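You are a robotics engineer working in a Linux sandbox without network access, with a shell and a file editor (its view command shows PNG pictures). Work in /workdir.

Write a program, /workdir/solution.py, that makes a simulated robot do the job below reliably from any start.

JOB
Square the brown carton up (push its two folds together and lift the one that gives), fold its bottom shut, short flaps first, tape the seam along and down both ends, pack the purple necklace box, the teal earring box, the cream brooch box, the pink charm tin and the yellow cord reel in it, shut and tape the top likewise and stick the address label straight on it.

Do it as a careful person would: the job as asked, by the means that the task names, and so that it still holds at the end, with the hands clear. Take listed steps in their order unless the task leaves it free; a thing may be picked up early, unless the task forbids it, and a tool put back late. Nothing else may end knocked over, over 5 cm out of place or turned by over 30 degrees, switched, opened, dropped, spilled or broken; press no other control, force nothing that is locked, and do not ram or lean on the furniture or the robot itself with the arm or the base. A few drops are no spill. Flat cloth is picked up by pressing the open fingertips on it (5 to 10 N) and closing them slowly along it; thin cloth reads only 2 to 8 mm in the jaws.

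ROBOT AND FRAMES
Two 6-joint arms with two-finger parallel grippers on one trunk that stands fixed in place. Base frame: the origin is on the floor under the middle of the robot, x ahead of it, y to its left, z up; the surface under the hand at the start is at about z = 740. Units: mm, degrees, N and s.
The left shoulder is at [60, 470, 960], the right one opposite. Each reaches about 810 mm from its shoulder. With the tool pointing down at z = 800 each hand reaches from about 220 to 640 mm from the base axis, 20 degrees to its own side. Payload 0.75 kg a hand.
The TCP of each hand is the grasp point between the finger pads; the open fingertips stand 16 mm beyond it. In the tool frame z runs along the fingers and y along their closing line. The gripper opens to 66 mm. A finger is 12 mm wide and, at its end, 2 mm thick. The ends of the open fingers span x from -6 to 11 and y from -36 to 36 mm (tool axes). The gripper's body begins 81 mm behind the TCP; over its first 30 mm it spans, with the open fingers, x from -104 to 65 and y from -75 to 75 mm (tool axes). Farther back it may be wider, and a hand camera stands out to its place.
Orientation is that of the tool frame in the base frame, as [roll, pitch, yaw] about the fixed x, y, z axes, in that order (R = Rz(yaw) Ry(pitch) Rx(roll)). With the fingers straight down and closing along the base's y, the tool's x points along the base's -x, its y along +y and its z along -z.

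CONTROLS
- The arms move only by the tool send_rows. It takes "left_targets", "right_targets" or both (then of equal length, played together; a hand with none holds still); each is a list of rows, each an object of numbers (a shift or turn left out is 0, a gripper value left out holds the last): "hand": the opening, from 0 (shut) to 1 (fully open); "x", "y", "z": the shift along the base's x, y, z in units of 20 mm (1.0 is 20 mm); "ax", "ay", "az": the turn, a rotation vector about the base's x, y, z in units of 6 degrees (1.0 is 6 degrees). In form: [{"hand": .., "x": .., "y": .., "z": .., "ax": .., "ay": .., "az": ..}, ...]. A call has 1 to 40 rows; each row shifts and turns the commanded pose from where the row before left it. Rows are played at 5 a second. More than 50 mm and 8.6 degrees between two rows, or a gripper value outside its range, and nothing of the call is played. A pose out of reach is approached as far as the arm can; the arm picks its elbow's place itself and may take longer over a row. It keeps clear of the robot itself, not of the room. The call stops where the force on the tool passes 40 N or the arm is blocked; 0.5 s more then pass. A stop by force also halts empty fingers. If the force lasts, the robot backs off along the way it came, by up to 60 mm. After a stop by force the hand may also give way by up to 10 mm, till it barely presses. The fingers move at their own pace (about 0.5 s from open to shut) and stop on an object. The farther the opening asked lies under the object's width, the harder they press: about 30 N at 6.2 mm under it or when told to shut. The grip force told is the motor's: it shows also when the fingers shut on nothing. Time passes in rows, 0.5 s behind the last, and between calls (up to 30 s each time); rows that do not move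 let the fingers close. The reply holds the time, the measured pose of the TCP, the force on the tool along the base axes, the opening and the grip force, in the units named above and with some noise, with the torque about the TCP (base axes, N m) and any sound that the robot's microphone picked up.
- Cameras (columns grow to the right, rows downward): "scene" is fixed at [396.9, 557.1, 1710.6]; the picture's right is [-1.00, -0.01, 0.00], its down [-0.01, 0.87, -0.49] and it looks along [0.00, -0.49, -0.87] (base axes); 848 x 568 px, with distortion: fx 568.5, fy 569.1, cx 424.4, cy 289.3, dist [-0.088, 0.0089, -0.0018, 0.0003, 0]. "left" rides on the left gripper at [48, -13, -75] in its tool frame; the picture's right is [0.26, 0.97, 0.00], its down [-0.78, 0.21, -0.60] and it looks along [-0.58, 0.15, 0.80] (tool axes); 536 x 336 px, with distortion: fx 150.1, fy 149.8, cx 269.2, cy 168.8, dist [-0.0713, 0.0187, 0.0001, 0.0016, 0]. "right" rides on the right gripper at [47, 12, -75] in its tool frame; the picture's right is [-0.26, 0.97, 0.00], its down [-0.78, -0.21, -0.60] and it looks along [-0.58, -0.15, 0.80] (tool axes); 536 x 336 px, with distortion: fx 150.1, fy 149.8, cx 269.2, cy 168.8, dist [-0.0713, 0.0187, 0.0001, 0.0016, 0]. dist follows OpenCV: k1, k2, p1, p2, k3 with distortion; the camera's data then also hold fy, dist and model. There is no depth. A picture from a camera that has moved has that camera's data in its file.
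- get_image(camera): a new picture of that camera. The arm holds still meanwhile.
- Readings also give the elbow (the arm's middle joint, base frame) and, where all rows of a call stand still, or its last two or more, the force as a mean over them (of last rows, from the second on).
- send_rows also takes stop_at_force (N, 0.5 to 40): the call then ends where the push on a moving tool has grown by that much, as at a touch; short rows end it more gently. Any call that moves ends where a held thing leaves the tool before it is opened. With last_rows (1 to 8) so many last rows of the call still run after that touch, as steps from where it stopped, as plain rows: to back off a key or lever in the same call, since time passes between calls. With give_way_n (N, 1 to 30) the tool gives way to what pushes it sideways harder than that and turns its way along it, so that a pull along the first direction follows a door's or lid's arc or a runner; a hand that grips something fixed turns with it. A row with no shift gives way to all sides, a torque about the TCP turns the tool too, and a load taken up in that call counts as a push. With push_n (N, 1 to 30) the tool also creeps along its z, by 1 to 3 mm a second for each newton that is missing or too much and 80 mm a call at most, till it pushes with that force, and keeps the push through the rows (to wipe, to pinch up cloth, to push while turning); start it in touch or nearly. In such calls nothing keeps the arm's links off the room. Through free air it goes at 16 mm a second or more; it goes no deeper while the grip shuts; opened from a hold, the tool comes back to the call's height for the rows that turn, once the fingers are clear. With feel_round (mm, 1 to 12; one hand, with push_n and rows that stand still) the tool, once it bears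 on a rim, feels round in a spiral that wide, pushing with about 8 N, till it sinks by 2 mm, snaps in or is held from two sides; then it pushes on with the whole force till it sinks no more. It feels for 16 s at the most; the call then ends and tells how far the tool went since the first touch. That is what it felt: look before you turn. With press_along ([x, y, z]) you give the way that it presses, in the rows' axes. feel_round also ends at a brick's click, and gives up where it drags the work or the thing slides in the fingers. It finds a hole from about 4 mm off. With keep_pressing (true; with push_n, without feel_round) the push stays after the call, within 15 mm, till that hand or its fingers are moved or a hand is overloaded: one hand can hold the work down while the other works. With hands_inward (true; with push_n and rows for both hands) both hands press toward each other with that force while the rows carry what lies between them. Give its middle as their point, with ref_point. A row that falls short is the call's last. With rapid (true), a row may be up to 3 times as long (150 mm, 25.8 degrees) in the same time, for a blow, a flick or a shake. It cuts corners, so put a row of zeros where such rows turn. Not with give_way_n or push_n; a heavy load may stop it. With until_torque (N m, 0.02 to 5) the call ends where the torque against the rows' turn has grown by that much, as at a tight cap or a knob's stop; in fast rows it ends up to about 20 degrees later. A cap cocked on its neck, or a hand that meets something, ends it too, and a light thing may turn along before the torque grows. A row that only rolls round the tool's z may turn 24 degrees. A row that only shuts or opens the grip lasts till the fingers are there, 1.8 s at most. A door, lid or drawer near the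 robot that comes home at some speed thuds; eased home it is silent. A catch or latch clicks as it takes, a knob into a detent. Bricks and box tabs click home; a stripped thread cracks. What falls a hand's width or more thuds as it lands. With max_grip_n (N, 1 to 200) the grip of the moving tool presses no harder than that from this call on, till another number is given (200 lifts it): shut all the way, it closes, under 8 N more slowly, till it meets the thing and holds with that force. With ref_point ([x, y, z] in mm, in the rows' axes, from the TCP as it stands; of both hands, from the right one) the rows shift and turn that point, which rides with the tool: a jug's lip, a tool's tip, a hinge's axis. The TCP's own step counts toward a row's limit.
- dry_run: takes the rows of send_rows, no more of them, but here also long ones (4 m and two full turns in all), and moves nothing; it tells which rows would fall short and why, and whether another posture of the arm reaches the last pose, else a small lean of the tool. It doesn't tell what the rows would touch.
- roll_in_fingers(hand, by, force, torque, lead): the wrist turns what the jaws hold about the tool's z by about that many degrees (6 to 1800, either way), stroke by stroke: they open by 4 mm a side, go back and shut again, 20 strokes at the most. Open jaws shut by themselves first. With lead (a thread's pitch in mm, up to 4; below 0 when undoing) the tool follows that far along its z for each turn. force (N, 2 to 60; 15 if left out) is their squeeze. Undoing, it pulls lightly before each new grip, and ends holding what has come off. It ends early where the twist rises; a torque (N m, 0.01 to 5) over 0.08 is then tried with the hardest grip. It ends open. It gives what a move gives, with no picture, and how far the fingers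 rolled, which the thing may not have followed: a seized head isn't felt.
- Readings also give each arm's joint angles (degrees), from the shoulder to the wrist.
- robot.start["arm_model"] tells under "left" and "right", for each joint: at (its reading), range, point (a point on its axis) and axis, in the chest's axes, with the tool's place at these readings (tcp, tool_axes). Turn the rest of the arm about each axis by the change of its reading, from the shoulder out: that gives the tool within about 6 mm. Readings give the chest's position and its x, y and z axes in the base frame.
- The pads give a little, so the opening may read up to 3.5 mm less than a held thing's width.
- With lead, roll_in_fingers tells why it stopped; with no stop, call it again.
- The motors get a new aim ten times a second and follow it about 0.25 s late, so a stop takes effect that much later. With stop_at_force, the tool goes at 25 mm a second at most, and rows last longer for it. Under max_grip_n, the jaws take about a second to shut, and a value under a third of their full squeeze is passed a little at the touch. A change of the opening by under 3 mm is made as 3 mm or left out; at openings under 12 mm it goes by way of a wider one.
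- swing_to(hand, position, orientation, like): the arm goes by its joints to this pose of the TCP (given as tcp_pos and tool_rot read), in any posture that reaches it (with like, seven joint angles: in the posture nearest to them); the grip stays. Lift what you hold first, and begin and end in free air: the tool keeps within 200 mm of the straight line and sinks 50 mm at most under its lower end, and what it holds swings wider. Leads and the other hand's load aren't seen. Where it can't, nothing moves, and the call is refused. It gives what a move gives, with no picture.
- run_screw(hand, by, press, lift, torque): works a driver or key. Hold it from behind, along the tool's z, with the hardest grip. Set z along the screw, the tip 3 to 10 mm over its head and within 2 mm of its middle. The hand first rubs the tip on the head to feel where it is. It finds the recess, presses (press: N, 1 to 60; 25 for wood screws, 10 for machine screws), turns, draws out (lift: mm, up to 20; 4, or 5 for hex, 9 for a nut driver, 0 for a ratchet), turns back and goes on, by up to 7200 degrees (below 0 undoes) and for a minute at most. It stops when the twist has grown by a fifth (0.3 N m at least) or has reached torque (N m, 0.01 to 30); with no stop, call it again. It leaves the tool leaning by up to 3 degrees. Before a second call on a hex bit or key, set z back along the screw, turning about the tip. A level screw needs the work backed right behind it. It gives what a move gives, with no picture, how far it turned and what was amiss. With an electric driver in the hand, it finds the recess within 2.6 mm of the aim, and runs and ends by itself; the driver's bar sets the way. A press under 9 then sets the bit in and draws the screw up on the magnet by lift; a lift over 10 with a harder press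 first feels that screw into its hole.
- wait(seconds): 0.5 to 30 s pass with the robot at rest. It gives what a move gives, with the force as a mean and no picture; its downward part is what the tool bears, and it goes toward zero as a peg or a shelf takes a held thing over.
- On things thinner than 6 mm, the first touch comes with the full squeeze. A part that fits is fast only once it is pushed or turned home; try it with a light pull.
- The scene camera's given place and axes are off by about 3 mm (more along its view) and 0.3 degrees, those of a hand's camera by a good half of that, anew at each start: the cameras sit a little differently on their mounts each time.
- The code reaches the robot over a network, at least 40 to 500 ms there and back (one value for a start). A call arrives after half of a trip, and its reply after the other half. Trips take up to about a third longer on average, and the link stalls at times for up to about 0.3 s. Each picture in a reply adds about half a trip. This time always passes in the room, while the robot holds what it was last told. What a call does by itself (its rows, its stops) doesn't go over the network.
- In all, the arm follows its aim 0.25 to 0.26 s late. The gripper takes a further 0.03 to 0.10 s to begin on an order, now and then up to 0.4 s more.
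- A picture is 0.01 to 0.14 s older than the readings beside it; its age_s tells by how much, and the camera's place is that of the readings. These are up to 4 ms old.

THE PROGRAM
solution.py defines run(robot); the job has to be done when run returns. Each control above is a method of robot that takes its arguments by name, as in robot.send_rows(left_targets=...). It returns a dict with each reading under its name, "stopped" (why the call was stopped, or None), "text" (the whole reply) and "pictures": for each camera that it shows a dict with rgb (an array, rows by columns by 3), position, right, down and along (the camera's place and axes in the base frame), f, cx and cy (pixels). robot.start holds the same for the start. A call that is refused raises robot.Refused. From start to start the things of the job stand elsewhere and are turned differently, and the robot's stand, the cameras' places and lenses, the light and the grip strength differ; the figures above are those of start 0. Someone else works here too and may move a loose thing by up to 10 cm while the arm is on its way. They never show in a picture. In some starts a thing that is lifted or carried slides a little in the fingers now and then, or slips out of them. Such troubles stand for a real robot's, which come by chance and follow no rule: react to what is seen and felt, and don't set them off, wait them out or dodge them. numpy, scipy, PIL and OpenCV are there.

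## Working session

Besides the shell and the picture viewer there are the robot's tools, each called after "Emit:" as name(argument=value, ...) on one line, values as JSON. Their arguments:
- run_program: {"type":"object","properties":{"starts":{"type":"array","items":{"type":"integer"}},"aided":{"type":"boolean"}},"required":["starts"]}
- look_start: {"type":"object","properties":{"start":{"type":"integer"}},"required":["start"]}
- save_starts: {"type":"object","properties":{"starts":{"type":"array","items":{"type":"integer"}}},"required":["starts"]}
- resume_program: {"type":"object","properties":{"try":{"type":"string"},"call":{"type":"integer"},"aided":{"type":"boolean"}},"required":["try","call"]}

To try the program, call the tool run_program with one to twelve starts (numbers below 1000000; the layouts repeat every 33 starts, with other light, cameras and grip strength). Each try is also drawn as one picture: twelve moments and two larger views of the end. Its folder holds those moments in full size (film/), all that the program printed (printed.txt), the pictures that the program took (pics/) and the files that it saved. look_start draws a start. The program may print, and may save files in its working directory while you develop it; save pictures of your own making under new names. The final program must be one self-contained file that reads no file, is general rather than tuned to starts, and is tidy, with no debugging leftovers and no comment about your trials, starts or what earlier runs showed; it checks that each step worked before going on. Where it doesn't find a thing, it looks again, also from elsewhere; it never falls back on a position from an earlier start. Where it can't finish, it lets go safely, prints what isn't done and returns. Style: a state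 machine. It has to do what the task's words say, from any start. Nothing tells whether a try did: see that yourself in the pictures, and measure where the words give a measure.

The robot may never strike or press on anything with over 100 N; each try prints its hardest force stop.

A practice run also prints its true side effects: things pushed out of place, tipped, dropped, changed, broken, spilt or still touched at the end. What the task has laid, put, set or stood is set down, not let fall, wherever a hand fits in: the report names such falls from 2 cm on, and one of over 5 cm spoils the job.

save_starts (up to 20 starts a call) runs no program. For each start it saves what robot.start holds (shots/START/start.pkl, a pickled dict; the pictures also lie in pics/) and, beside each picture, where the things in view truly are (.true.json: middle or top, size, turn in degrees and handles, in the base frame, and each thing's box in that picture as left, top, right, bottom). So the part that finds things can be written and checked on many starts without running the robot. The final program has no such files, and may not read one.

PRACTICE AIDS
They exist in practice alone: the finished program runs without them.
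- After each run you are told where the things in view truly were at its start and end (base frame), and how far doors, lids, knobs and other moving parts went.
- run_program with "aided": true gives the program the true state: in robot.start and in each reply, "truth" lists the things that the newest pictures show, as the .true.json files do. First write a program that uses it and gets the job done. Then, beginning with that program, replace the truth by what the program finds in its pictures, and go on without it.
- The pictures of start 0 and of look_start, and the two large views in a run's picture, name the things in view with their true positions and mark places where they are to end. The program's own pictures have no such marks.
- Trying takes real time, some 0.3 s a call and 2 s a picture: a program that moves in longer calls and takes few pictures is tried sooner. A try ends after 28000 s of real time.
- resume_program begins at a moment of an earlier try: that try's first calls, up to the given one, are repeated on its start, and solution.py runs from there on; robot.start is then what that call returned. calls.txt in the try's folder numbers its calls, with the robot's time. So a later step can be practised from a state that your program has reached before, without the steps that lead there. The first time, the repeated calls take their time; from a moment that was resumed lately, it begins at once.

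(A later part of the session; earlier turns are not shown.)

```bash
cd /workdir/src; cat arms.py room.py
```

```text
from bodies import *

# ---------------------------------------------------------------- arms

FRICTION = vec(0.15, 0.42, 0.05, 0.15, 0.22, 0.2)      # degrees by which a moving joint trails its aim
LOAD_FRICTION = vec(0, 0.09, 0.13, 0, 0, 0)            # and per N m of its load
SAG = vec(0, 0.16, 0.12, 0.45, 0.3, 0)                 # degrees per N m of gravity
GIVE = vec(0.355, 0.16, 0.12, 0.55, 0.3, 3.0)           # degrees per N m that the tool puts on its work


class Trouble(Exception):
    """A step did not work."""


def gravity(side, q):
    """Rough torque (N m) that the arm's own weight puts on each joint."""
    T, elbow, wrist = forward(side, q)
    axes = jacobian(side, q)[3:].T
    s = shoulder(side)
    masses = [((s + elbow) / 2, 0.8, 1), ((elbow + wrist) / 2, 0.9, 2), (wrist + T[:3, 2] * 90 - T[:3, 0] * 15, 0.9, 5)]
    return np.array([sum(axes[j] @ np.cross((c - p) / 1000, -9.81 * m * Z) for c, m, last in masses if j <= last)
                     for j, p in enumerate([s, s, elbow, wrist, wrist, wrist])])


class Arm:
    """One arm: turns true poses of the tool into commands, and its readings into true poses."""

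    def __init__(self, side, reply):
        self.side = side
        self.offsets = np.zeros(6)
        self.read(reply)
        self.opening = OPEN
        self.drift = np.zeros(6)
        self.push = np.zeros(3)
        self.command = forward(side, self.q - SAG * gravity(side, self.q))[0]
        self.aimed = self.q.copy()
        self.lost = False
        self.load, self.hold, self.weight = None, None, 0.0

    def read(self, reply):
        s = self.side
        self.raw = pose(reply[s + "_tcp_pos"], Rotation.from_euler("xyz", reply[s + "_tool_rot"], degrees=True).as_matrix())
        self.q = np.delete(np.array(reply[s + "_joint angles"], float), 2)
        self.force = np.array(reply.get(s + "_mean force", reply[s + "_force"]), float)
        self.torque = np.array(reply[s + "_torque"], float)
        self.jaws = reply[s + "_finger_gap"]
        self.squeeze = reply[s + "_gripper_force"]

    def true(self, q):
        return forward(self.side, q + self.offsets)[0]

    @property
    def at(self):
        """Where the tool truly is."""
        return self.true(self.q) @ inv(forward(self.side, self.q)[0]) @ self.raw

    @property
    def goal(self):
        """Where the tool was last sent."""
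        return self.true(self.aimed)

    def solve(self, T):
        """Joint readings that put the tool at a true pose; None if it is out of reach."""
        q = inverse(self.side, T)
        if q is None:
            return None
        q -= self.offsets
        return q if np.all(q > JOINT_LO + [1, 1, 12, 1, 1, 1]) and np.all(q < JOINT_HI - 1.5) else None

    def plan(self, run, lag=1.0):
        """Commands for a run of joint readings and pushes, with friction and sag allowed for."""
        out, last, drift = [], self.aimed, self.drift
        for q, push in run:
            drift = np.clip(drift + (q - last) / 0.2, -1, 1)
            g = gravity(self.side, q)
            lead = lag * drift * (FRICTION + LOAD_FRICTION * np.abs(g)) - SAG * g
            lead += GIVE * np.degrees((push + self.weight * Z) @ jacobian(self.side, q)[:3]) / 1000
            out.append((forward(self.side, q + lead)[0], q, drift, push))
            last = q
        return out

    def halted(self, way, reason):
        """A touch leaves the command on its way, as far as the tool got; other stops make it the measured pose."""
        if "measured one" in reason:
            self.command = self.raw.copy()
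        else:
            fine = [blend(A, B, s) for A, B in zip(way, way[1:]) for s in np.linspace(0, 1, 8)]
            lead = way[0][:3, 3] - forward(self.side, self.aimed)[0][:3, 3]
            ahead = unit(way[-1][:3, 3] - way[0][:3, 3] + 1e-9)
            here = shifted(self.raw, lead - ahead * (lead @ ahead))
            self.command = min(fine, key=lambda T: np.dot(gap(T, here), (1, 0.5)))
        self.aimed = self.q.copy()
        self.push = np.zeros(3)
        self.lost = True

    def resync(self):
        """In free air, what the tool is off its aim tells how far the robot's command has strayed."""
        aimed = forward(self.side, self.aimed)[0]
        self.command = pose(self.command[:3, 3] + self.raw[:3, 3] - aimed[:3, 3],
                            self.command[:3, :3] @ aimed[:3, :3].T @ self.raw[:3, :3])
        self.aimed = self.q.copy()
        self.lost = False


class Hands:
    """Moves one or both arms along true poses."""

    def __init__(self, robot):
        self.robot = robot
        self.reply = robot.start
        self.arm = {side: Arm(side, robot.start) for side in SIDE}
        self.heard = collections.Counter()

    def call(self, name, **arguments):
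        reply = getattr(self.robot, name)(**arguments)
        if "t" in reply:
            self.reply = reply
            for arm in self.arm.values():
                arm.read(reply)
            self.heard.update(re.findall(r"\w+", " ".join(re.findall(r"heard: (.*)", reply["text"]))))
        return reply

    def play(self, joints, jaws, lag=1.0, **options):
        """Plays runs of joint readings. Gives the reason if the robot stopped."""
        plans = {s: self.arm[s].plan(run, lag) for s, run in joints.items()}
        steps = {s: [] for s in plans}
        last = {s: self.arm[s].command for s in plans}
        for i in range(len(next(iter(plans.values())))):
            n = max(max(d / 48, a / 8.4) for d, a in (gap(last[s], plans[s][i][0]) for s in plans))
            n = max(1, math.ceil(n))
            for s in plans:
                steps[s] += [(blend(last[s], plans[s][i][0], (k + 1) / n),) + plans[s][i][1:] for k in range(n)]
                last[s] = plans[s][i][0]
        for s, opening in jaws.items():
            self.arm[s].opening = opening
        count = len(next(iter(steps.values())))
        size = math.ceil(count / math.ceil(count / 40))
        for i in range(0, count, size):
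            ways = {s: [self.arm[s].command] + [step[0] for step in steps[s][i:i + size]] for s in steps}
            rows = {s + "_targets": [self.row(A, B, jaws.get(s)) for A, B in zip(w, w[1:])] for s, w in ways.items()}
            reply = self.call("send_rows", **rows, **options)
            for s in steps:
                arm = self.arm[s]
                if reply["stopped"]:
                    arm.halted(ways[s], reply["stopped"])
                else:
                    arm.command, arm.aimed, arm.drift, arm.push = steps[s][i:i + size][-1]
                    arm.lost |= "push_n" in options or "give_way_n" in options
            if reply["stopped"]:
                for arm in self.arm.values():
                    if "measured one" in reply["stopped"]:
                        arm.halted(None, reply["stopped"])
                return reply["stopped"]
        return None

    @staticmethod
    def row(A, B, opening):
        shift = (B[:3, 3] - A[:3, 3]) / 20
        turn = to_rotvec(B[:3, :3] @ A[:3, :3].T) / 6
        row = dict(zip(("x", "y", "z", "ax", "ay", "az"), (round(float(v), 5) for v in (*shift, *turn))))
        if opening is not None:
            row["hand"] = float(np.clip(opening / OPEN, 0, 1))
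        return row

    def move(self, left=None, right=None, step=25.0, turn=7.0, jaws=None, rest=1, push=None, least=1, **options):
        """Takes the tools straight through true poses, at so many mm and degrees a row."""
        jaws = jaws or {}
        ways = {s: w if isinstance(w, list) else [w] for s, w in (("left", left), ("right", right)) if w is not None}
        here = {s: self.arm[s].goal for s in SIDE if s in {*ways, *jaws, *(push or ())}}
        joints = {s: [self.arm[s].aimed] for s in here}
        for i in range(max([len(w) for w in ways.values()], default=0)):
            there = {s: ways[s][min(i, len(ways[s]) - 1)] if s in ways else here[s] for s in here}
            n = max(least, math.ceil(max(max(d / step, a / turn) for d, a in (gap(here[s], there[s]) for s in here)) - 1e-6))
            for s in here:
                for k in range(n):
                    T = blend(here[s], there[s], (k + 1) / n)
                    q = self.arm[s].solve(T)
                    if q is None:
                        raise Trouble(f"the {s} hand cannot reach {np.round(T[:3, 3])}")
                    joints[s].append(q)
            here = there
        runs = {}
        for s, run in joints.items():
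            before = self.arm[s].push
            after = np.asarray((push or {}).get(s, before), float)
            run = run[1:] or run * least
            run = [(q, before + (after - before) * (k + 1) / len(run)) for k, q in enumerate(run)]
            runs[s] = run + run[-1:] * rest
        if stopped := self.play(runs, jaws, **options):
            raise Trouble(stopped)

    def spread(self, routes, step):
        """Rows of joint readings, as many for each arm, that lead along routes."""
        runs = {s: [self.arm[s].aimed] for s in routes}
        for s, route in routes.items():
            for q in route:
                last = runs[s][-1]
                n = math.ceil(max(gap(forward(s, last)[0], forward(s, q)[0])[0], np.abs(q - last).max() * 5.5) / step)
                runs[s] += list(np.linspace(last, q, n + 1)[1:]) + [q]
        count = max(map(len, runs.values()))
        return {s: (run + run[-1:] * count)[1:count] for s, run in runs.items()}

    def glide(self, runs, jaws):
        return self.play({s: [(q, np.zeros(3)) for q in run] for s, run in runs.items()}, jaws)

    def grip(self, left=None, right=None, rest=3, **options):
        jaws = {s: v for s, v in (("left", left), ("right", right)) if v is not None}
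        self.move(jaws=jaws, rest=rest, **options)

    def free(self, left=None, right=None, within=2.5, **options):
        """A move through free air that ends on the pose."""
        ways = {s: w if isinstance(w, list) else [w] for s, w in (("left", left), ("right", right)) if w is not None}
        for attempt in range(3):
            self.move(**ways, **options)
            ways = {s: w[-1:] for s, w in ways.items() if gap(self.arm[s].at, w[-1])[0] > within or self.arm[s].lost}
            if not ways or attempt == 2:
                return
            for s in ways:
                self.arm[s].resync()

    def touch(self, way, most, left=None, right=None, **options):
        """From these poses the hands feel their way on, by so many mm at most. Tells whether all met something."""
        starts = {s: T for s, T in (("left", left), ("right", right)) if T is not None}
        self.move(**starts, step=6, **options)
        trail = {s: (self.arm[s].goal[:3, 3] - self.arm[s].at[:3, 3]) @ way for s in starts}
        for depth in np.arange(3, most + 1, 3):
            self.move(**{s: shifted(starts[s], way * depth) for s in trail}, rest=1)
            trail = {s: min(before, behind) for s, before in trail.items()
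                     if (behind := (self.arm[s].goal[:3, 3] - self.arm[s].at[:3, 3]) @ way) < min(before, 1.5) + 3.5}
            if not trail:
                return True
        return False
from arms import *

# ---------------------------------------------------------------- room

FURNITURE = [block((235, 1000), (-700, 540), (600, TABLE), name="table"),
             block((-500, 180), (-600, 600), (600, 833), name="platform"),
             block((0, 1000), (-1000, -700), (600, 1800), name="wall"),
             block((660, 1000), (-330, 250), (600, 790), name="easel"),
             block((0, 400), (-330, 250), (-100, 0), pose((665, 0, TABLE), rot(Y, -50)), "easel")]
LEVER = vec(8, 7, 6, 2.5, 3.5, 1.5)        # about how many mm of the hand's way one degree of each joint makes
ROAMING = np.array([[-110, -70, 25, -165, 10, -168], [110, 68, 165, 165, 118, 168]], float)
REACH = 590.0


def other(side):
    return "left" if side == "right" else "right"


def body(arm, q=None, loaded=True):
    """An arm with what it holds, as boxes."""
    q = arm.aimed if q is None else q
    _, elbow, wrist = forward(arm.side, q + arm.offsets)
    parts = PALM + finger_boxes(arm.opening) + [part.moved(arm.hold) for part in (arm.load.parts if arm.load and loaded else ())]
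    T = arm.true(q)
    return [part.moved(T, "hand") for part in parts] + [beam(shoulder(arm.side), elbow, 100), beam(elbow, wrist, 70)]


def off_line(P, a, b):
    """How far points (rows, points, 3) lie from one line piece for each row."""
    a, d = a[:, None], (b - a)[:, None]
    s = np.clip(((P - a) * d).sum(-1) / (d * d).sum(-1), 0, 1)
    return np.linalg.norm(P - a - s[..., None] * d, axis=-1).min(1)


class Room:
    """What stands where, and how the arms get past it."""

    def __init__(self, arms):
        self.arm = arms
        self.things = {}

    def boxes(self, but=()):
        held = [arm.load for arm in self.arm.values()]
        out = FURNITURE + [box for thing in self.things.values() if not any(thing is load for load in held) for box in thing.boxes()]
        return [box for box in out if not any(word in box.name for word in but)]

    def clearance(self, side, Q, boxes, opening=None, most=60.0):
        """For rows of joint readings, how near the arm comes to some boxes, and the hand to its own arm."""
        arm = self.arm[side]
        T, elbow, wrist = forward(side, np.atleast_2d(Q) + arm.offsets)
        local = [fingers(arm.opening if opening is None else opening), PALM_POINTS]
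        local = np.vstack(local + [apply(arm.hold, part.frame()) for part in (arm.load.parts if arm.load else ())])
        P = local @ T[:, :3, :3].transpose(0, 2, 1) + T[:, None, :3, 3]
        middle = P.mean(1)
        radius = np.linalg.norm(local - local.mean(0), axis=1).max()
        limbs = np.concatenate([np.linspace(elbow, wrist, 9, axis=1), np.linspace(shoulder(side), elbow, 7, axis=1)[:, 3:]], 1)
        outer = P[:, local[:, 2] > -150]
        base = np.tile(shoulder(side), (len(T), 1))
        out = np.minimum.reduce([np.full(len(T), most), 2 * (off_line(outer, elbow, wrist) - 25),
                                 off_line(outer, base, elbow) - 50, off_line(P, base, base - Z * 120) - 75])
        for box in boxes:
            near = box.distance(middle) < radius + out
            if near.any():
                out[near] = np.minimum(out[near], box.distance(P[near]).min(1))
            out = np.minimum(out, box.distance(limbs).min(1) - 40)
        return out

    def ease(self, side, Q):
        """How far, in about mm, joint readings are from the ends of the arm's range."""
        Q = np.atleast_2d(Q)
        reach = np.linalg.norm(forward(side, Q + self.arm[side].offsets)[2] - shoulder(side), axis=1)
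        return min((REACH - reach.max()) / 2, (JOINT_HI - 3 - Q).min(), (Q - JOINT_LO - 3).min(), Q[:, 4].min() - 8)

    def rate(self, ways, but=(), opening=None, boxes=None):
        """The least room that one or both hands have along lists of poses; very low if they cannot follow them."""
        runs = {side: [self.arm[side].solve(T) for T in way] for side, way in ways.items()}
        if any(q is None for run in runs.values() for q in run):
            return -1000.0
        runs = {side: np.array(run) for side, run in runs.items()}
        if any(np.abs(np.diff(run, axis=0)).max(initial=0) > 150 for run in runs.values()):
            return -500.0
        boxes = self.boxes(but) if boxes is None else boxes
        least = min(min(self.ease(side, run), self.clearance(side, run, boxes, opening).min()) for side, run in runs.items())
        if len(runs) == 2:
            for left, right in zip(runs["left"], runs["right"]):
                least = min(least, self.clearance("left", left, body(self.arm["right"], right), opening)[0] / 2)
        return least

    def ways_out(self, side, q):
        """Joint readings a little way back, up and to the arm's own side."""
        arm = self.arm[side]
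        T = arm.true(q)
        ways = (-T[:3, 2], Z, unit(Z - T[:3, 2] + 1e-6), unit(Z + Y * SIDE[side]), Y * SIDE[side])
        out = [arm.solve(shifted(T, way * by)) for way in ways for by in (40, 90)]
        return [far for far in out if far is not None and np.abs(far - q).max() < 60]

    def route(self, side, goal, boxes):
        """Joint readings that lead to a goal past some boxes, as wide of them as can be."""
        for margin, attempts in ((22, 150), (15, 400), (8, 800)):
            if path := self.search(side, goal, boxes, float(margin), attempts):
                return path
        raise Trouble(f"the {side} arm finds no clear way")

    def search(self, side, goal, boxes, margin, attempts):
        start = self.arm[side].aimed
        ends = np.array([start, goal])
        room = self.clearance(side, ends, boxes) - 2

        def clear(a, b):
            Q = np.linspace(a, b, 2 + int(np.linalg.norm((b - a) * LEVER) / 16))
            need = np.minimum(margin, (room + 0.12 * np.linalg.norm((Q[:, None] - ends) * LEVER, axis=2)).min(1))
            return all(np.all(self.clearance(side, Q[k::4], boxes, most=margin) >= need[k::4]) for k in (1, 3, 0, 2) if k < len(Q))

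        if clear(start, goal):
            return [goal]
        rng = np.random.default_rng(1)
        trees = [[[q]] + [[q, out] for out in self.ways_out(side, q) if clear(q, out)] for q in ends]
        for attempt in range(attempts):
            grown, met = trees[attempt % 2], trees[1 - attempt % 2]
            spread = 100 + min(2 * attempt, 300)
            middle = start + rng.random() * (goal - start) if rng.random() < 0.6 else grown[rng.integers(len(grown))][-1]
            aimed = middle + rng.normal(size=6) * spread / LEVER / 1.5 - vec(0, 8, 0, 0, 0, 0)
            aimed = np.clip(aimed, *ROAMING)
            branch = min(grown, key=lambda path: np.linalg.norm((path[-1] - aimed) * LEVER))
            q = branch[-1] + (aimed - branch[-1]) * min(1, rng.choice((220, 120, 50)) / (np.linalg.norm((aimed - branch[-1]) * LEVER) + 1e-6))
            if self.ease(side, q) < 0 or not clear(branch[-1], q):
                continue
            grown.append(branch + [q])
            link = min(met, key=lambda path: np.linalg.norm((path[-1] - q) * LEVER))
            if clear(q, link[-1]):
                path = grown[-1] + link[::-1]
                return self.shorten(path[::-1] if attempt % 2 else path, clear)[1:]
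        return None

    @staticmethod
    def shorten(path, clear):
        out, i = path[:1], 0
        while i < len(path) - 1:
            i = next(k for k in range(len(path) - 1, i, -1) if k == i + 1 or clear(path[i], path[k]))
            out.append(path[i])
        for share in (0.5, 0.5, 0.3):
            for k in range(1, len(out) - 1):
                q = out[k] + share * ((out[k - 1] + out[k + 1]) / 2 - out[k])
                if clear(out[k - 1], q) and clear(q, out[k + 1]):
                    out[k] = q
        return out

    def space(self, boxes, but=()):
        """How near some boxes come to the loose things in the room."""
        P = np.vstack([box.frame() for box in boxes])
        return min(box.distance(P).min() for box in self.boxes(("table",) + tuple(but)))


class Mover(Hands):
    """Hands that know the room."""

    def __init__(self, robot):
        super().__init__(robot)
        self.room = Room(self.arm)

    def travel(self, left=None, right=None, jaws=None, but=(), step=45.0):
        """Takes one or both hands through free air to a pose."""
        goals = {side: self.arm[side].solve(T) for side, T in (("left", left), ("right", right)) if T is not None}
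        if any(q is None for q in goals.values()):
            raise Trouble("a hand cannot reach its place")
        for side, opening in (jaws or {}).items():
            self.arm[side].opening = opening
        room, boxes = self.room, self.room.boxes(but)
        for attempt in range(3):
            order = sorted(goals, key=lambda s: -room.clearance(s, goals[s], body(self.arm[other(s)]))[0])
            routes, at = {}, {side: arm.aimed for side, arm in self.arm.items()}
            for side in order:
                routes[side] = room.route(side, goals[side], boxes + body(self.arm[other(side)], at[other(side)]))
                at[side] = goals[side]
            runs = self.spread(routes, step)
            together = len(runs) == 2 and all(room.clearance("left", a, body(self.arm["right"], b))[0] > 45
                                              for a, b in zip(runs["left"], runs["right"]))
            batches = [runs] if together else [self.spread({side: routes[side]}, step) for side in order]
            if not any(self.glide(batch, {s: o for s, o in (jaws or {}).items() if s in batch}) for batch in batches):
                break
        else:
            raise Trouble("an arm is stopped on its way")
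        for side in goals:
            if self.arm[side].lost or gap(self.arm[side].at, self.arm[side].goal)[0] > 12:
                T = self.arm[side].goal
                self.arm[side].resync()
                self.free(**{side: T})
```

```bash
cd /workdir/src; cat ways.py sight.py edges.py
```

```text
from room import *

# ---------------------------------------------------------------- ways of the hands

EDGE = vec(9, 0, 16)            # the edge of the fingertips that hooks under a fold
UPSIDE_DOWN, UPRIGHT = TABLE + HEIGHT / 2 + FLAP - 1, TABLE + HEIGHT / 2 + CARD / 2


def level(v):
    return unit(np.asarray(v) * [1, 1, 0])


def fingertips(p, R):
    return place(TIP, p, R)


def backed(T, by):
    return T @ pose(-Z * by)


def lying(crease, along, corner, roll):
    """The open tube on the crease between its front and right walls, with the front wall raised by roll."""
    x = along * cosd(roll) + Z * sind(roll)
    R = np.column_stack([x, np.cross(np.cross(along, Z), x), np.cross(along, Z)])
    return Carton(pose(crease + R @ (vec(LENGTH - WIDTH * cosd(corner), WIDTH * sind(corner), 0) / 2), R), corner)


def even_roll(corner):
    """The roll at which both folds of a lying tube are level."""
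    return math.degrees(math.atan2(WIDTH * sind(corner), LENGTH + WIDTH * cosd(corner)))


def folds(carton):
    half = vec(LENGTH + WIDTH * cosd(carton.corner), -WIDTH * sind(carton.corner), 0) / 2
    return {side: apply(carton.T, half * SIDE[side]) for side in SIDE}


def hooks(carton, leans, slack, heights=None):
    """Both hands with their fingertips under the folds of a lying tube."""
    along = np.cross(Z, level(carton.T[:3, 2]))
    out = {}
    for (side, p), lean in zip(folds(carton).items(), leans):
        way = along * SIDE[side]
        p = p + way * slack / 2
        p[2] = p[2] if heights is None else heights[side]
        out[side] = place(EDGE, p, aim(leaning(way, lean), x=-way))
    return out


def standing(place, seam, up):
    """The pose of the carton that stands on the table with one end up and its seam at this heading."""
    return pose((*place[:2], UPRIGHT if up == TOP else UPSIDE_DOWN), rot(Z, seam) @ np.diag([1, up, up]))


def seam_frame(carton):
    """The middle of the standing carton's upper face, with x along the seam and away from the robot."""
    x = level(carton.T[:3, 0]) * (1 if carton.T[0, 0] > 0 else -1)
    return pose(carton.T[:3, 3] + Z * (HEIGHT + CARD) / 2, rot(Z, heading(x)))


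def upper(carton):
    return TOP if carton.T[2, 2] > 0 else BOTTOM


def on_flap(carton, wall, angle, radius, R, out=3.0, aside=0.0):
    """Fingertips on the outer face of an upper flap that stands at this angle."""
    return fingertips(apply(carton.flap(upper(carton), wall, angle), (aside, out, radius)), R)


def tumble(carton, goal):
    """The carton on its way to a goal, a little above the table, and at last set down."""
    path = [carton.copy(blend(carton.T, goal, s)) for s in [*np.linspace(0, 1, 7), 1]]
    lows = [min(box.frame(300)[:, 2].min() for box in step.boxes()) for step in path]
    return [step.copy(shifted(step.T, Z * (TABLE + clear - low))) for step, low, clear in zip(path, lows, [12] * 7 + [-2])]


def clasp(carton, tilt=4.0):
    """Both hands with the ends of their fingers on the long walls. These hold only if they stand nearly square on them."""
    out = {}
    for side, roll, lean in (("left", 0, 4), ("right", 10, tilt)):
        wall = carton.wall(carton.facing(Y * SIDE[side], LONG))
        R = aim(-level(wall[:3, 1]), x=-Z) @ rot(Z, roll) @ rot(Y, lean)
        out[side] = place((-4, 0, 16), apply(wall, Y * CARD / 2) + Z * 15, R)
    return out


def withdrawn(poses, by):
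    return {side: backed(T, by) for side, T in poses.items()}


def squeezing(poses, force):
    """Pushes of both hands toward each other."""
    way = unit(poses["right"][:3, 3] - poses["left"][:3, 3])
    return {side: way * SIDE[side] * force for side in SIDE}


def carried(poses, carton, path):
    """The poses of hands that hold the carton on its way."""
    return [{side: step.T @ inv(carton.T) @ T for side, T in poses.items()} for step in path]


def gun_pose(seam, along, height, slant):
    """The tape gun with its roller over the seam; at a slant of 180 it hangs straight down."""
    x = Z * cosd(slant) + X * sind(slant)
    return seam @ place(ROLLER, (along, 0, height), np.column_stack([x, np.cross(-Y, x), -Y]))


def together(poses):
    """Turns a list of poses for both hands into a list for each hand."""
    return {side: [both[side] for both in poses] for side in poses[0]}


def ends(ways, index):
    return {side: way[index] for side, way in ways.items()}


def lifted(poses, by):
    return {side: shifted(T, Z * by) for side, T in poses.items()}


def best(choices, rate, enough=15.0):
    """The first choice that leaves enough room, or else the one that leaves most."""
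    top, winner = -1e9, None
    for choice in choices:
        room = rate(choice)
        if room > top:
            top, winner = room, choice
        if room >= enough:
            break
    return winner, top


def pinch(pitch, slant, sign):
    """The fingertips on the free end of the label, in its frame: they bend it up by pitch and come at it aslant."""
    return fingertips((-42, -0.4 * slant, 0), rot(Y, pitch) @ rot(Z, slant) @ aim(X, x=Y * sign))


def gaze(side, p, lean, toward, roll):
    """A pose to look from, given for the left hand and mirrored for the right."""
    way = rot(Z, toward * SIDE[side]) @ X
    return pose(np.multiply(p, [1, SIDE[side], 1]), rot(np.cross(way, Z), lean) @ rot(Z, roll * SIDE[side]) @ aim(-Z, x=X))


def watching(side, target, distance=350.0):
    """A hand that looks down at a point from its own side."""
    return place(Z * distance, target, aim(vec(0.2, -0.87 * SIDE[side], -1), x=Z))
from ways import *
from scipy.optimize import least_squares

# ---------------------------------------------------------------- pictures


def nudge(v):
    """The small motion given by three shifts and three turns."""
    return pose(v[:3], from_rotvec(v[3:]))


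def own_fingers(opening):
    """Clouds of points that fill the fingers with their holders, as the hand's own camera sees them."""
    holder = block((-27, 27), (8, 42), (-72, -44)).frame(100)
    return [(P + [0, opening / 2, 0]) * [1, s, 1] for s in (1, -1) for P in (FINGER, holder)] + [PALM[0].frame(100)]


class View:
    """One picture with its lens, its place and the pixels that the robot hides."""

    def __init__(self, camera, picture, arms, error):
        self.camera = camera
        self.rgb = np.asarray(picture["rgb"], np.float32)
        self.f, self.c = vec(picture["f"], picture.get("fy", picture["f"])), vec(picture["cx"], picture["cy"]) - 0.5
        self.dist = np.array(picture.get("dist", np.zeros(5)), float)
        u, _, vt = np.linalg.svd(np.column_stack([picture["right"], picture["down"], picture["along"]]))
        self.T = self.told = pose(picture["position"], u @ vt)
        self.log = cv2.GaussianBlur(np.log(self.rgb + 12), (0, 0), 0.7)
        self.free = np.ones(self.rgb.shape[:2], np.uint8)
        if camera in SIDE:
            arm = arms[camera]
            self.q, self.seat = arm.q.copy(), inv(forward(camera, arm.q)[0]) @ self.told
            self.hide([apply(arm.raw, P) for P in own_fingers(arm.jaws)], 6)
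        self.T = self.place(arms[camera].offsets if camera in SIDE else None, error)
        self.hide([box.frame(200) for side, arm in arms.items() if side != camera for box in body(arm, arm.q, False)], 8)

    def place(self, offsets, error):
        """Where the camera was, given what the joints misread and how the camera sits off its mount."""
        return (forward(self.camera, self.q + offsets)[0] @ self.seat if self.camera in SIDE else self.told) @ nudge(error)

    def project(self, P, T=None):
        Q = apply(inv(self.T if T is None else T), P)
        z = np.maximum(Q[..., 2], np.hypot(Q[..., 0], Q[..., 1]) / 4 + 1e-6)
        x, y = Q[..., 0] / z, Q[..., 1] / z
        k1, k2, p1, p2, k3 = self.dist
        r = np.minimum(x * x + y * y, 5.0)
        g = 1 + r * (k1 + r * (k2 + r * k3))
        return np.stack([x * g + 2 * p1 * x * y + p2 * (r + 2 * x * x), y * g + p1 * (r + 2 * y * y) + 2 * p2 * x * y], -1) * self.f + self.c

    def hide(self, clouds, margin):
        for P in clouds:
            if (apply(inv(self.T), P)[:, 2] > 0).any():
                hull = cv2.convexHull(np.round(self.project(P)).astype(np.int32))
                cv2.fillConvexPoly(self.free, hull, 0)
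                cv2.polylines(self.free, [hull], True, 0, 2 * margin)

    def sample(self, image, uv, smooth=cv2.INTER_LINEAR):
        flat = np.asarray(uv, np.float32).reshape(-1, uv.shape[-2], 2)
        return cv2.remap(image, flat, None, smooth).reshape(uv.shape[:-1] + image.shape[2:])

    def sees(self, uv):
        return (self.sample(self.free, uv, cv2.INTER_NEAREST) > 0) & (np.abs(uv - vec(*self.free.shape[::-1]) / 2) < vec(*self.free.shape[::-1]) / 2 - 3).all(-1)

    def rectified(self, plane, cell):
        """The picture as it would lie on a flat box, and where it shows that box sharply enough."""
        size = np.ceil(2 * plane.half[:2] / cell).astype(int)
        P = apply(plane.T, np.dstack([*np.meshgrid(*map(np.arange, size)), np.zeros(size[::-1])]) * cell - plane.half * [1, 1, 0])
        uv = self.project(P)
        coarse = np.minimum(*(np.linalg.norm(np.gradient(uv, axis=axis), axis=-1) for axis in (0, 1))) < cell / 7
        return self.sample(self.log, uv), self.sees(uv) & ~coarse


# ---------------------------------------------------------------- calibration

TABLE_TOP = block((200, 900), (-680, 560), (755, 755))
POSTER = block((0, 360), (-320, 260), (0, 0), pose((690, 0, TABLE), rot(Y, -65)))


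def peak(scores):
    """The place of the highest score, to a fraction of a cell; None if it is on the rim or has a rival."""
    _, top, _, (u, v) = cv2.minMaxLoc(scores)
    if top < 0.75 or not (0 < u < scores.shape[1] - 1 and 0 < v < scores.shape[0] - 1):
        return None
    if cv2.circle(scores.copy(), (u, v), 4, -1, -1).max() > top - 0.05:
        return None
    near = scores[v - 1:v + 2, u - 1:u + 2].astype(float)
    slope = vec(near[1, 2] - near[1, 0], near[2, 1] - near[0, 1]) / 2
    twist = (near[0, 0] + near[2, 2] - near[0, 2] - near[2, 0]) / 4
    bend = np.array([[near[1, 0] + near[1, 2] - 2 * top, twist], [twist, near[0, 1] + near[2, 1] - 2 * top]])
    return vec(u, v) - np.clip(np.linalg.solve(bend - 1e-6 * np.eye(2), slope), -1, 1)


def matches(views, plane, cell, half, reach):
    """Spots that two pictures both show near a plane: the two pictures, the way to the spot in each, and the plane."""
    rim = half + reach
    maps = []
    for view in views:
        image, seen = view.rectified(plane, cell)
        whole = cv2.erode(seen.astype(np.uint8), np.ones((2 * half + 1,) * 2, np.uint8), borderValue=0)
        spots = cv2.goodFeaturesToTrack(image.mean(2), 40, 0.01, half, mask=whole, blockSize=half | 1) if whole.any() else None
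        maps.append((np.pad(image, ((rim, rim), (rim, rim), (0, 0))), whole, [] if spots is None else spots[:, 0].astype(int)))
    out = []
    for a, b in itertools.permutations(range(len(views)), 2):
        (image, _, spots), (second, whole, _) = maps[a], maps[b]
        for u, v in spots:
            if whole[v, u]:
                patch = image[v + reach:v + reach + 2 * half + 1, u + reach:u + reach + 2 * half + 1]
                found = peak(cv2.matchTemplate(second[v:v + 2 * rim + 1, u:u + 2 * rim + 1], patch, cv2.TM_CCOEFF_NORMED))
                if found is not None:
                    P = [apply(plane.T, np.r_[vec(u, v) + shift, 0] * cell - plane.half * [1, 1, 0]) for shift in (0, found - reach)]
                    out.append((a, b, unit(apply(inv(views[a].T), P[0])), unit(apply(inv(views[b].T), P[1])), plane.T))
    return out


def mismatch(places, a, b, way_a, way_b, planes, relief):
    """By how many mm two cameras disagree on each spot, which may stand off its plane by about relief."""
    hits, slopes = [], []
    for T, way in ((places[a], way_a), (places[b], way_b)):
        origin = np.einsum("nij,ni->nj", planes[:, :3, :3], T[:, :3, 3] - planes[:, :3, 3])
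        way = np.einsum("nij,nik,nk->nj", planes[:, :3, :3], T[:, :3, :3], way)
        slopes.append(way[:, :2] / way[:, 2:])
        hits.append(origin[:, :2] - origin[:, 2:] * slopes[-1])
    apart, drift = hits[0] - hits[1], (slopes[0] - slopes[1]) * relief
    height = -(apart * drift).sum(1) / (1 + (drift * drift).sum(1))
    return np.column_stack([apart + height[:, None] * drift, height])


def robust_fit(residuals, x, spread, noise, rounds=8):
    """Fits unknowns that lie within about spread of nought to rows of residuals, giving little weight to wild rows."""
    for _ in range(rounds):
        r = residuals(x)
        J = np.stack([(residuals(x + d) - r) * 1e3 for d in np.diag(spread) / 1e3], -1)
        weighted = J * ((noise / (noise ** 2 + (r * r).sum(1))) ** 2)[:, None, None]
        weighted, J = weighted.reshape(-1, len(x)), J.reshape(-1, len(x))
        x = x - spread * np.linalg.solve(weighted.T @ J + np.eye(len(x)), weighted.T @ r.ravel() + x / spread)
    return x


def calibrate(views):
    """The joint offsets of both arms and the seats of the cameras that make all pictures agree."""
    spread = np.r_[np.tile([1.5, 1.5, 1.5, 3.5, 3.5, 3.5], 2), np.tile([1.8, 1.8, 1.8, 0.17, 0.17, 0.17], 2), 3, 3, 5, 0.3, 0.3, 0.3]

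    def unpack(x):
        return dict(zip(SIDE, x[:12].reshape(2, 6))), dict(zip((*SIDE, "scene"), x[12:].reshape(3, 6)))

    def places(x):
        offsets, errors = unpack(x)
        return np.array([view.place(offsets.get(view.camera), errors[view.camera]) for view in views])

    x = np.zeros(len(spread))
    for cell, half, reach, relief, noise in ((5, 11, 16, 1, 25), (4, 10, 8, 3, 8), (2.5, 9, 6, 15, 3), (2, 8, 6, 40, 1.2)):
        spots = [spot for plane in (TABLE_TOP, POSTER)[:1 + (cell < 3)] for spot in matches(views, plane, cell, half, reach)]
        if len(spots) < 60:
            return None
        spots = [np.array(column) for column in zip(*spots)]
        x = robust_fit(lambda x: mismatch(places(x), *spots, relief), x, spread, noise)
        for view, T in zip(views, places(x)):
            view.T = T
    apart = np.linalg.norm(mismatch(places(x), *spots, relief), axis=1)
    print("calibrated", len(apart), np.median(apart), *(np.round(v, 2) for v in x.reshape(-1, 6)))
    return unpack(x) if np.median(apart) < 2.5 else None
from sight import *

# ---------------------------------------------------------------- fitting shapes to pictures

Fit = collections.namedtuple("Fit", "x score share count")
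STEPS = np.arange(-16, 17)


class Edges:
    """The edges of a shape that some pictures show, and how they move in them with the shape's unknowns."""

    def __init__(self, views, shape, x, others, spacing):
        boxes = shape(x)
        units = [unit_edges(tuple(np.round(2 * box.half / spacing).astype(int)), box.drum) for box in boxes]

        def points(boxes):
            return np.vstack([apply(box.T, rows[:, 0] * box.half) for box, rows in zip(boxes, units)])

        P = points(boxes)
        way, *faces = np.vstack([rows[:, 1:] @ box.T[:3, :3].T for box, rows in zip(boxes, units)]).transpose(1, 0, 2)
        moves = np.array([(points(shape(x + d)) - P) * 100 for d in np.eye(len(x)) / 100])
        self.sights, slopes, scales = [], [np.zeros((0, len(x)))], [np.zeros(0)]
        for view in views:
            eye = view.T[:3, 3]
            first, second = (((eye - P) * face).sum(1) > 0 for face in faces)
            shown = ((first != second) | first & ((faces[0] * faces[1]).sum(1) < 0.5)) & view.sees(view.project(P))
            for box in boxes + list(others):
                shown[shown] = ~box.hides(eye, P[shown])
            shown[shown] = np.linalg.norm(np.cross(way[shown], P[shown] - eye), axis=1) > 0.3 * np.linalg.norm(P[shown] - eye, axis=1)
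            if shown.any():
                uv = view.project(P[shown])
                normal = (view.project(P[shown] + way[shown] / 10) - uv) @ [[0, 1], [-1, 0]]
                normal /= np.linalg.norm(normal, axis=1, keepdims=True) + 1e-9
                self.sights.append((view, uv, normal))
                slopes.append(((view.project(P[shown] + moves[:, shown] / 10) - uv) * normal).sum(-1).T * 10)
                scales.append(view.f[0] / np.linalg.norm(P[shown] - eye, axis=1))
        self.slopes, self.scale = np.vstack(slopes), np.concatenate(scales)

    def strengths(self, step):
        """How strong an edge lies at each of some steps across each point, from 0 to 1."""
        out, done = [], 0
        for view, uv, normal in self.sights:
            stride = step[done:done + len(uv), None, None]
            line = uv[:, None] + normal[:, None] * stride * STEPS[:, None]
            across, along = normal[:, None] * np.maximum(stride / 2, 0.75), normal[:, None] @ [[0, 1], [-1, 0]]
            change = sum(view.sample(view.log, line + across + along * k) - view.sample(view.log, line - across + along * k) for k in (-2, 0, 2)) / 3
            out.append(np.sqrt(3 * change.var(-1) + change.mean(-1) ** 2) * view.sees(line))
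            done += len(uv)
        change = np.vstack(out)
        return change / (change + 0.12)


def crests(strength):
    """Where each row of strengths has its crests, to a fraction of a step, and how far they stand out."""
    before, here, after = strength[:, :-2], strength[:, 1:-1], strength[:, 2:]
    shift = (after - before) / (2 * np.maximum(2 * here - before - after, 1e-6))
    return STEPS[1:-1] + np.clip(shift, -0.5, 0.5), np.where((here > before) & (here >= after) & (np.minimum(before, after) > 0), here, 0)


def fit(views, shape, spread, others=(), spacing=12.0, rounds=3):
    """Finds the unknowns, each within its spread of nought, that lay a shape's edges on those in the pictures."""
    spread = np.asarray(spread, float)
    x, rng = np.zeros(len(spread)), np.random.default_rng(0)
    for reach in (spread / 2.5 ** k for k in range(rounds)):
        edges = Edges(views, shape, x, others, spacing)
        if len(edges.scale) < 6:
            return Fit(x, 0.0, 0.0, 0)
        step = np.maximum(np.abs(edges.slopes) @ reach / 14, 0.6)
        table = cv2.GaussianBlur(cv2.dilate(edges.strengths(step), np.ones((1, 1 + 2 * (len(x) > 3)))), (5, 1), 1.0)
        tries = np.vstack([0 * x, rng.uniform(-reach, reach, (min(12 ** len(x), 1500), len(x)))])
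        cells = np.clip(np.rint(tries @ edges.slopes.T / step).astype(int) - STEPS[0], 0, len(STEPS) - 1)
        x = x + tries[table[np.arange(len(step)), cells].sum(1).argmax()]
    for loose in (1.5, 1.0):
        edges = Edges(views, shape, x, others, spacing)
        if len(edges.scale) < 6:
            return Fit(x, 0.0, 0.0, 0)
        slack = np.hypot(0.7, 0.8 * edges.scale)
        places, heights = crests(edges.strengths(slack / 2))
        places, slopes, move = places / 2, edges.slopes / slack[:, None], 0 * x
        for _ in range(6):
            off = places - (slopes @ move)[:, None]
            near = heights * np.exp(-0.5 * (off / loose) ** 2)
            pick = np.arange(len(off)), near.argmax(1)
            weighted = slopes * near[pick][:, None]
            move += np.linalg.solve(weighted.T @ slopes + np.diag(4 / spread ** 2), weighted.T @ off[pick] - 4 * (x + move) / spread ** 2)
        x = x + move
    chance = np.mean([(heights * np.exp(-0.5 * (places - by) ** 2)).max(1) for by in (-6, -4, 4, 6)], axis=0)
    gain = near[pick] - chance
    return Fit(x, gain.sum(), gain.mean(), len(gain))


def slid(T, x):
    """A pose slid over the table and turned about the upright through its own middle."""
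    return pose(T[:3, 3] + [x[0], x[1], 0], rot(Z, x[2]) @ T[:3, :3])
```

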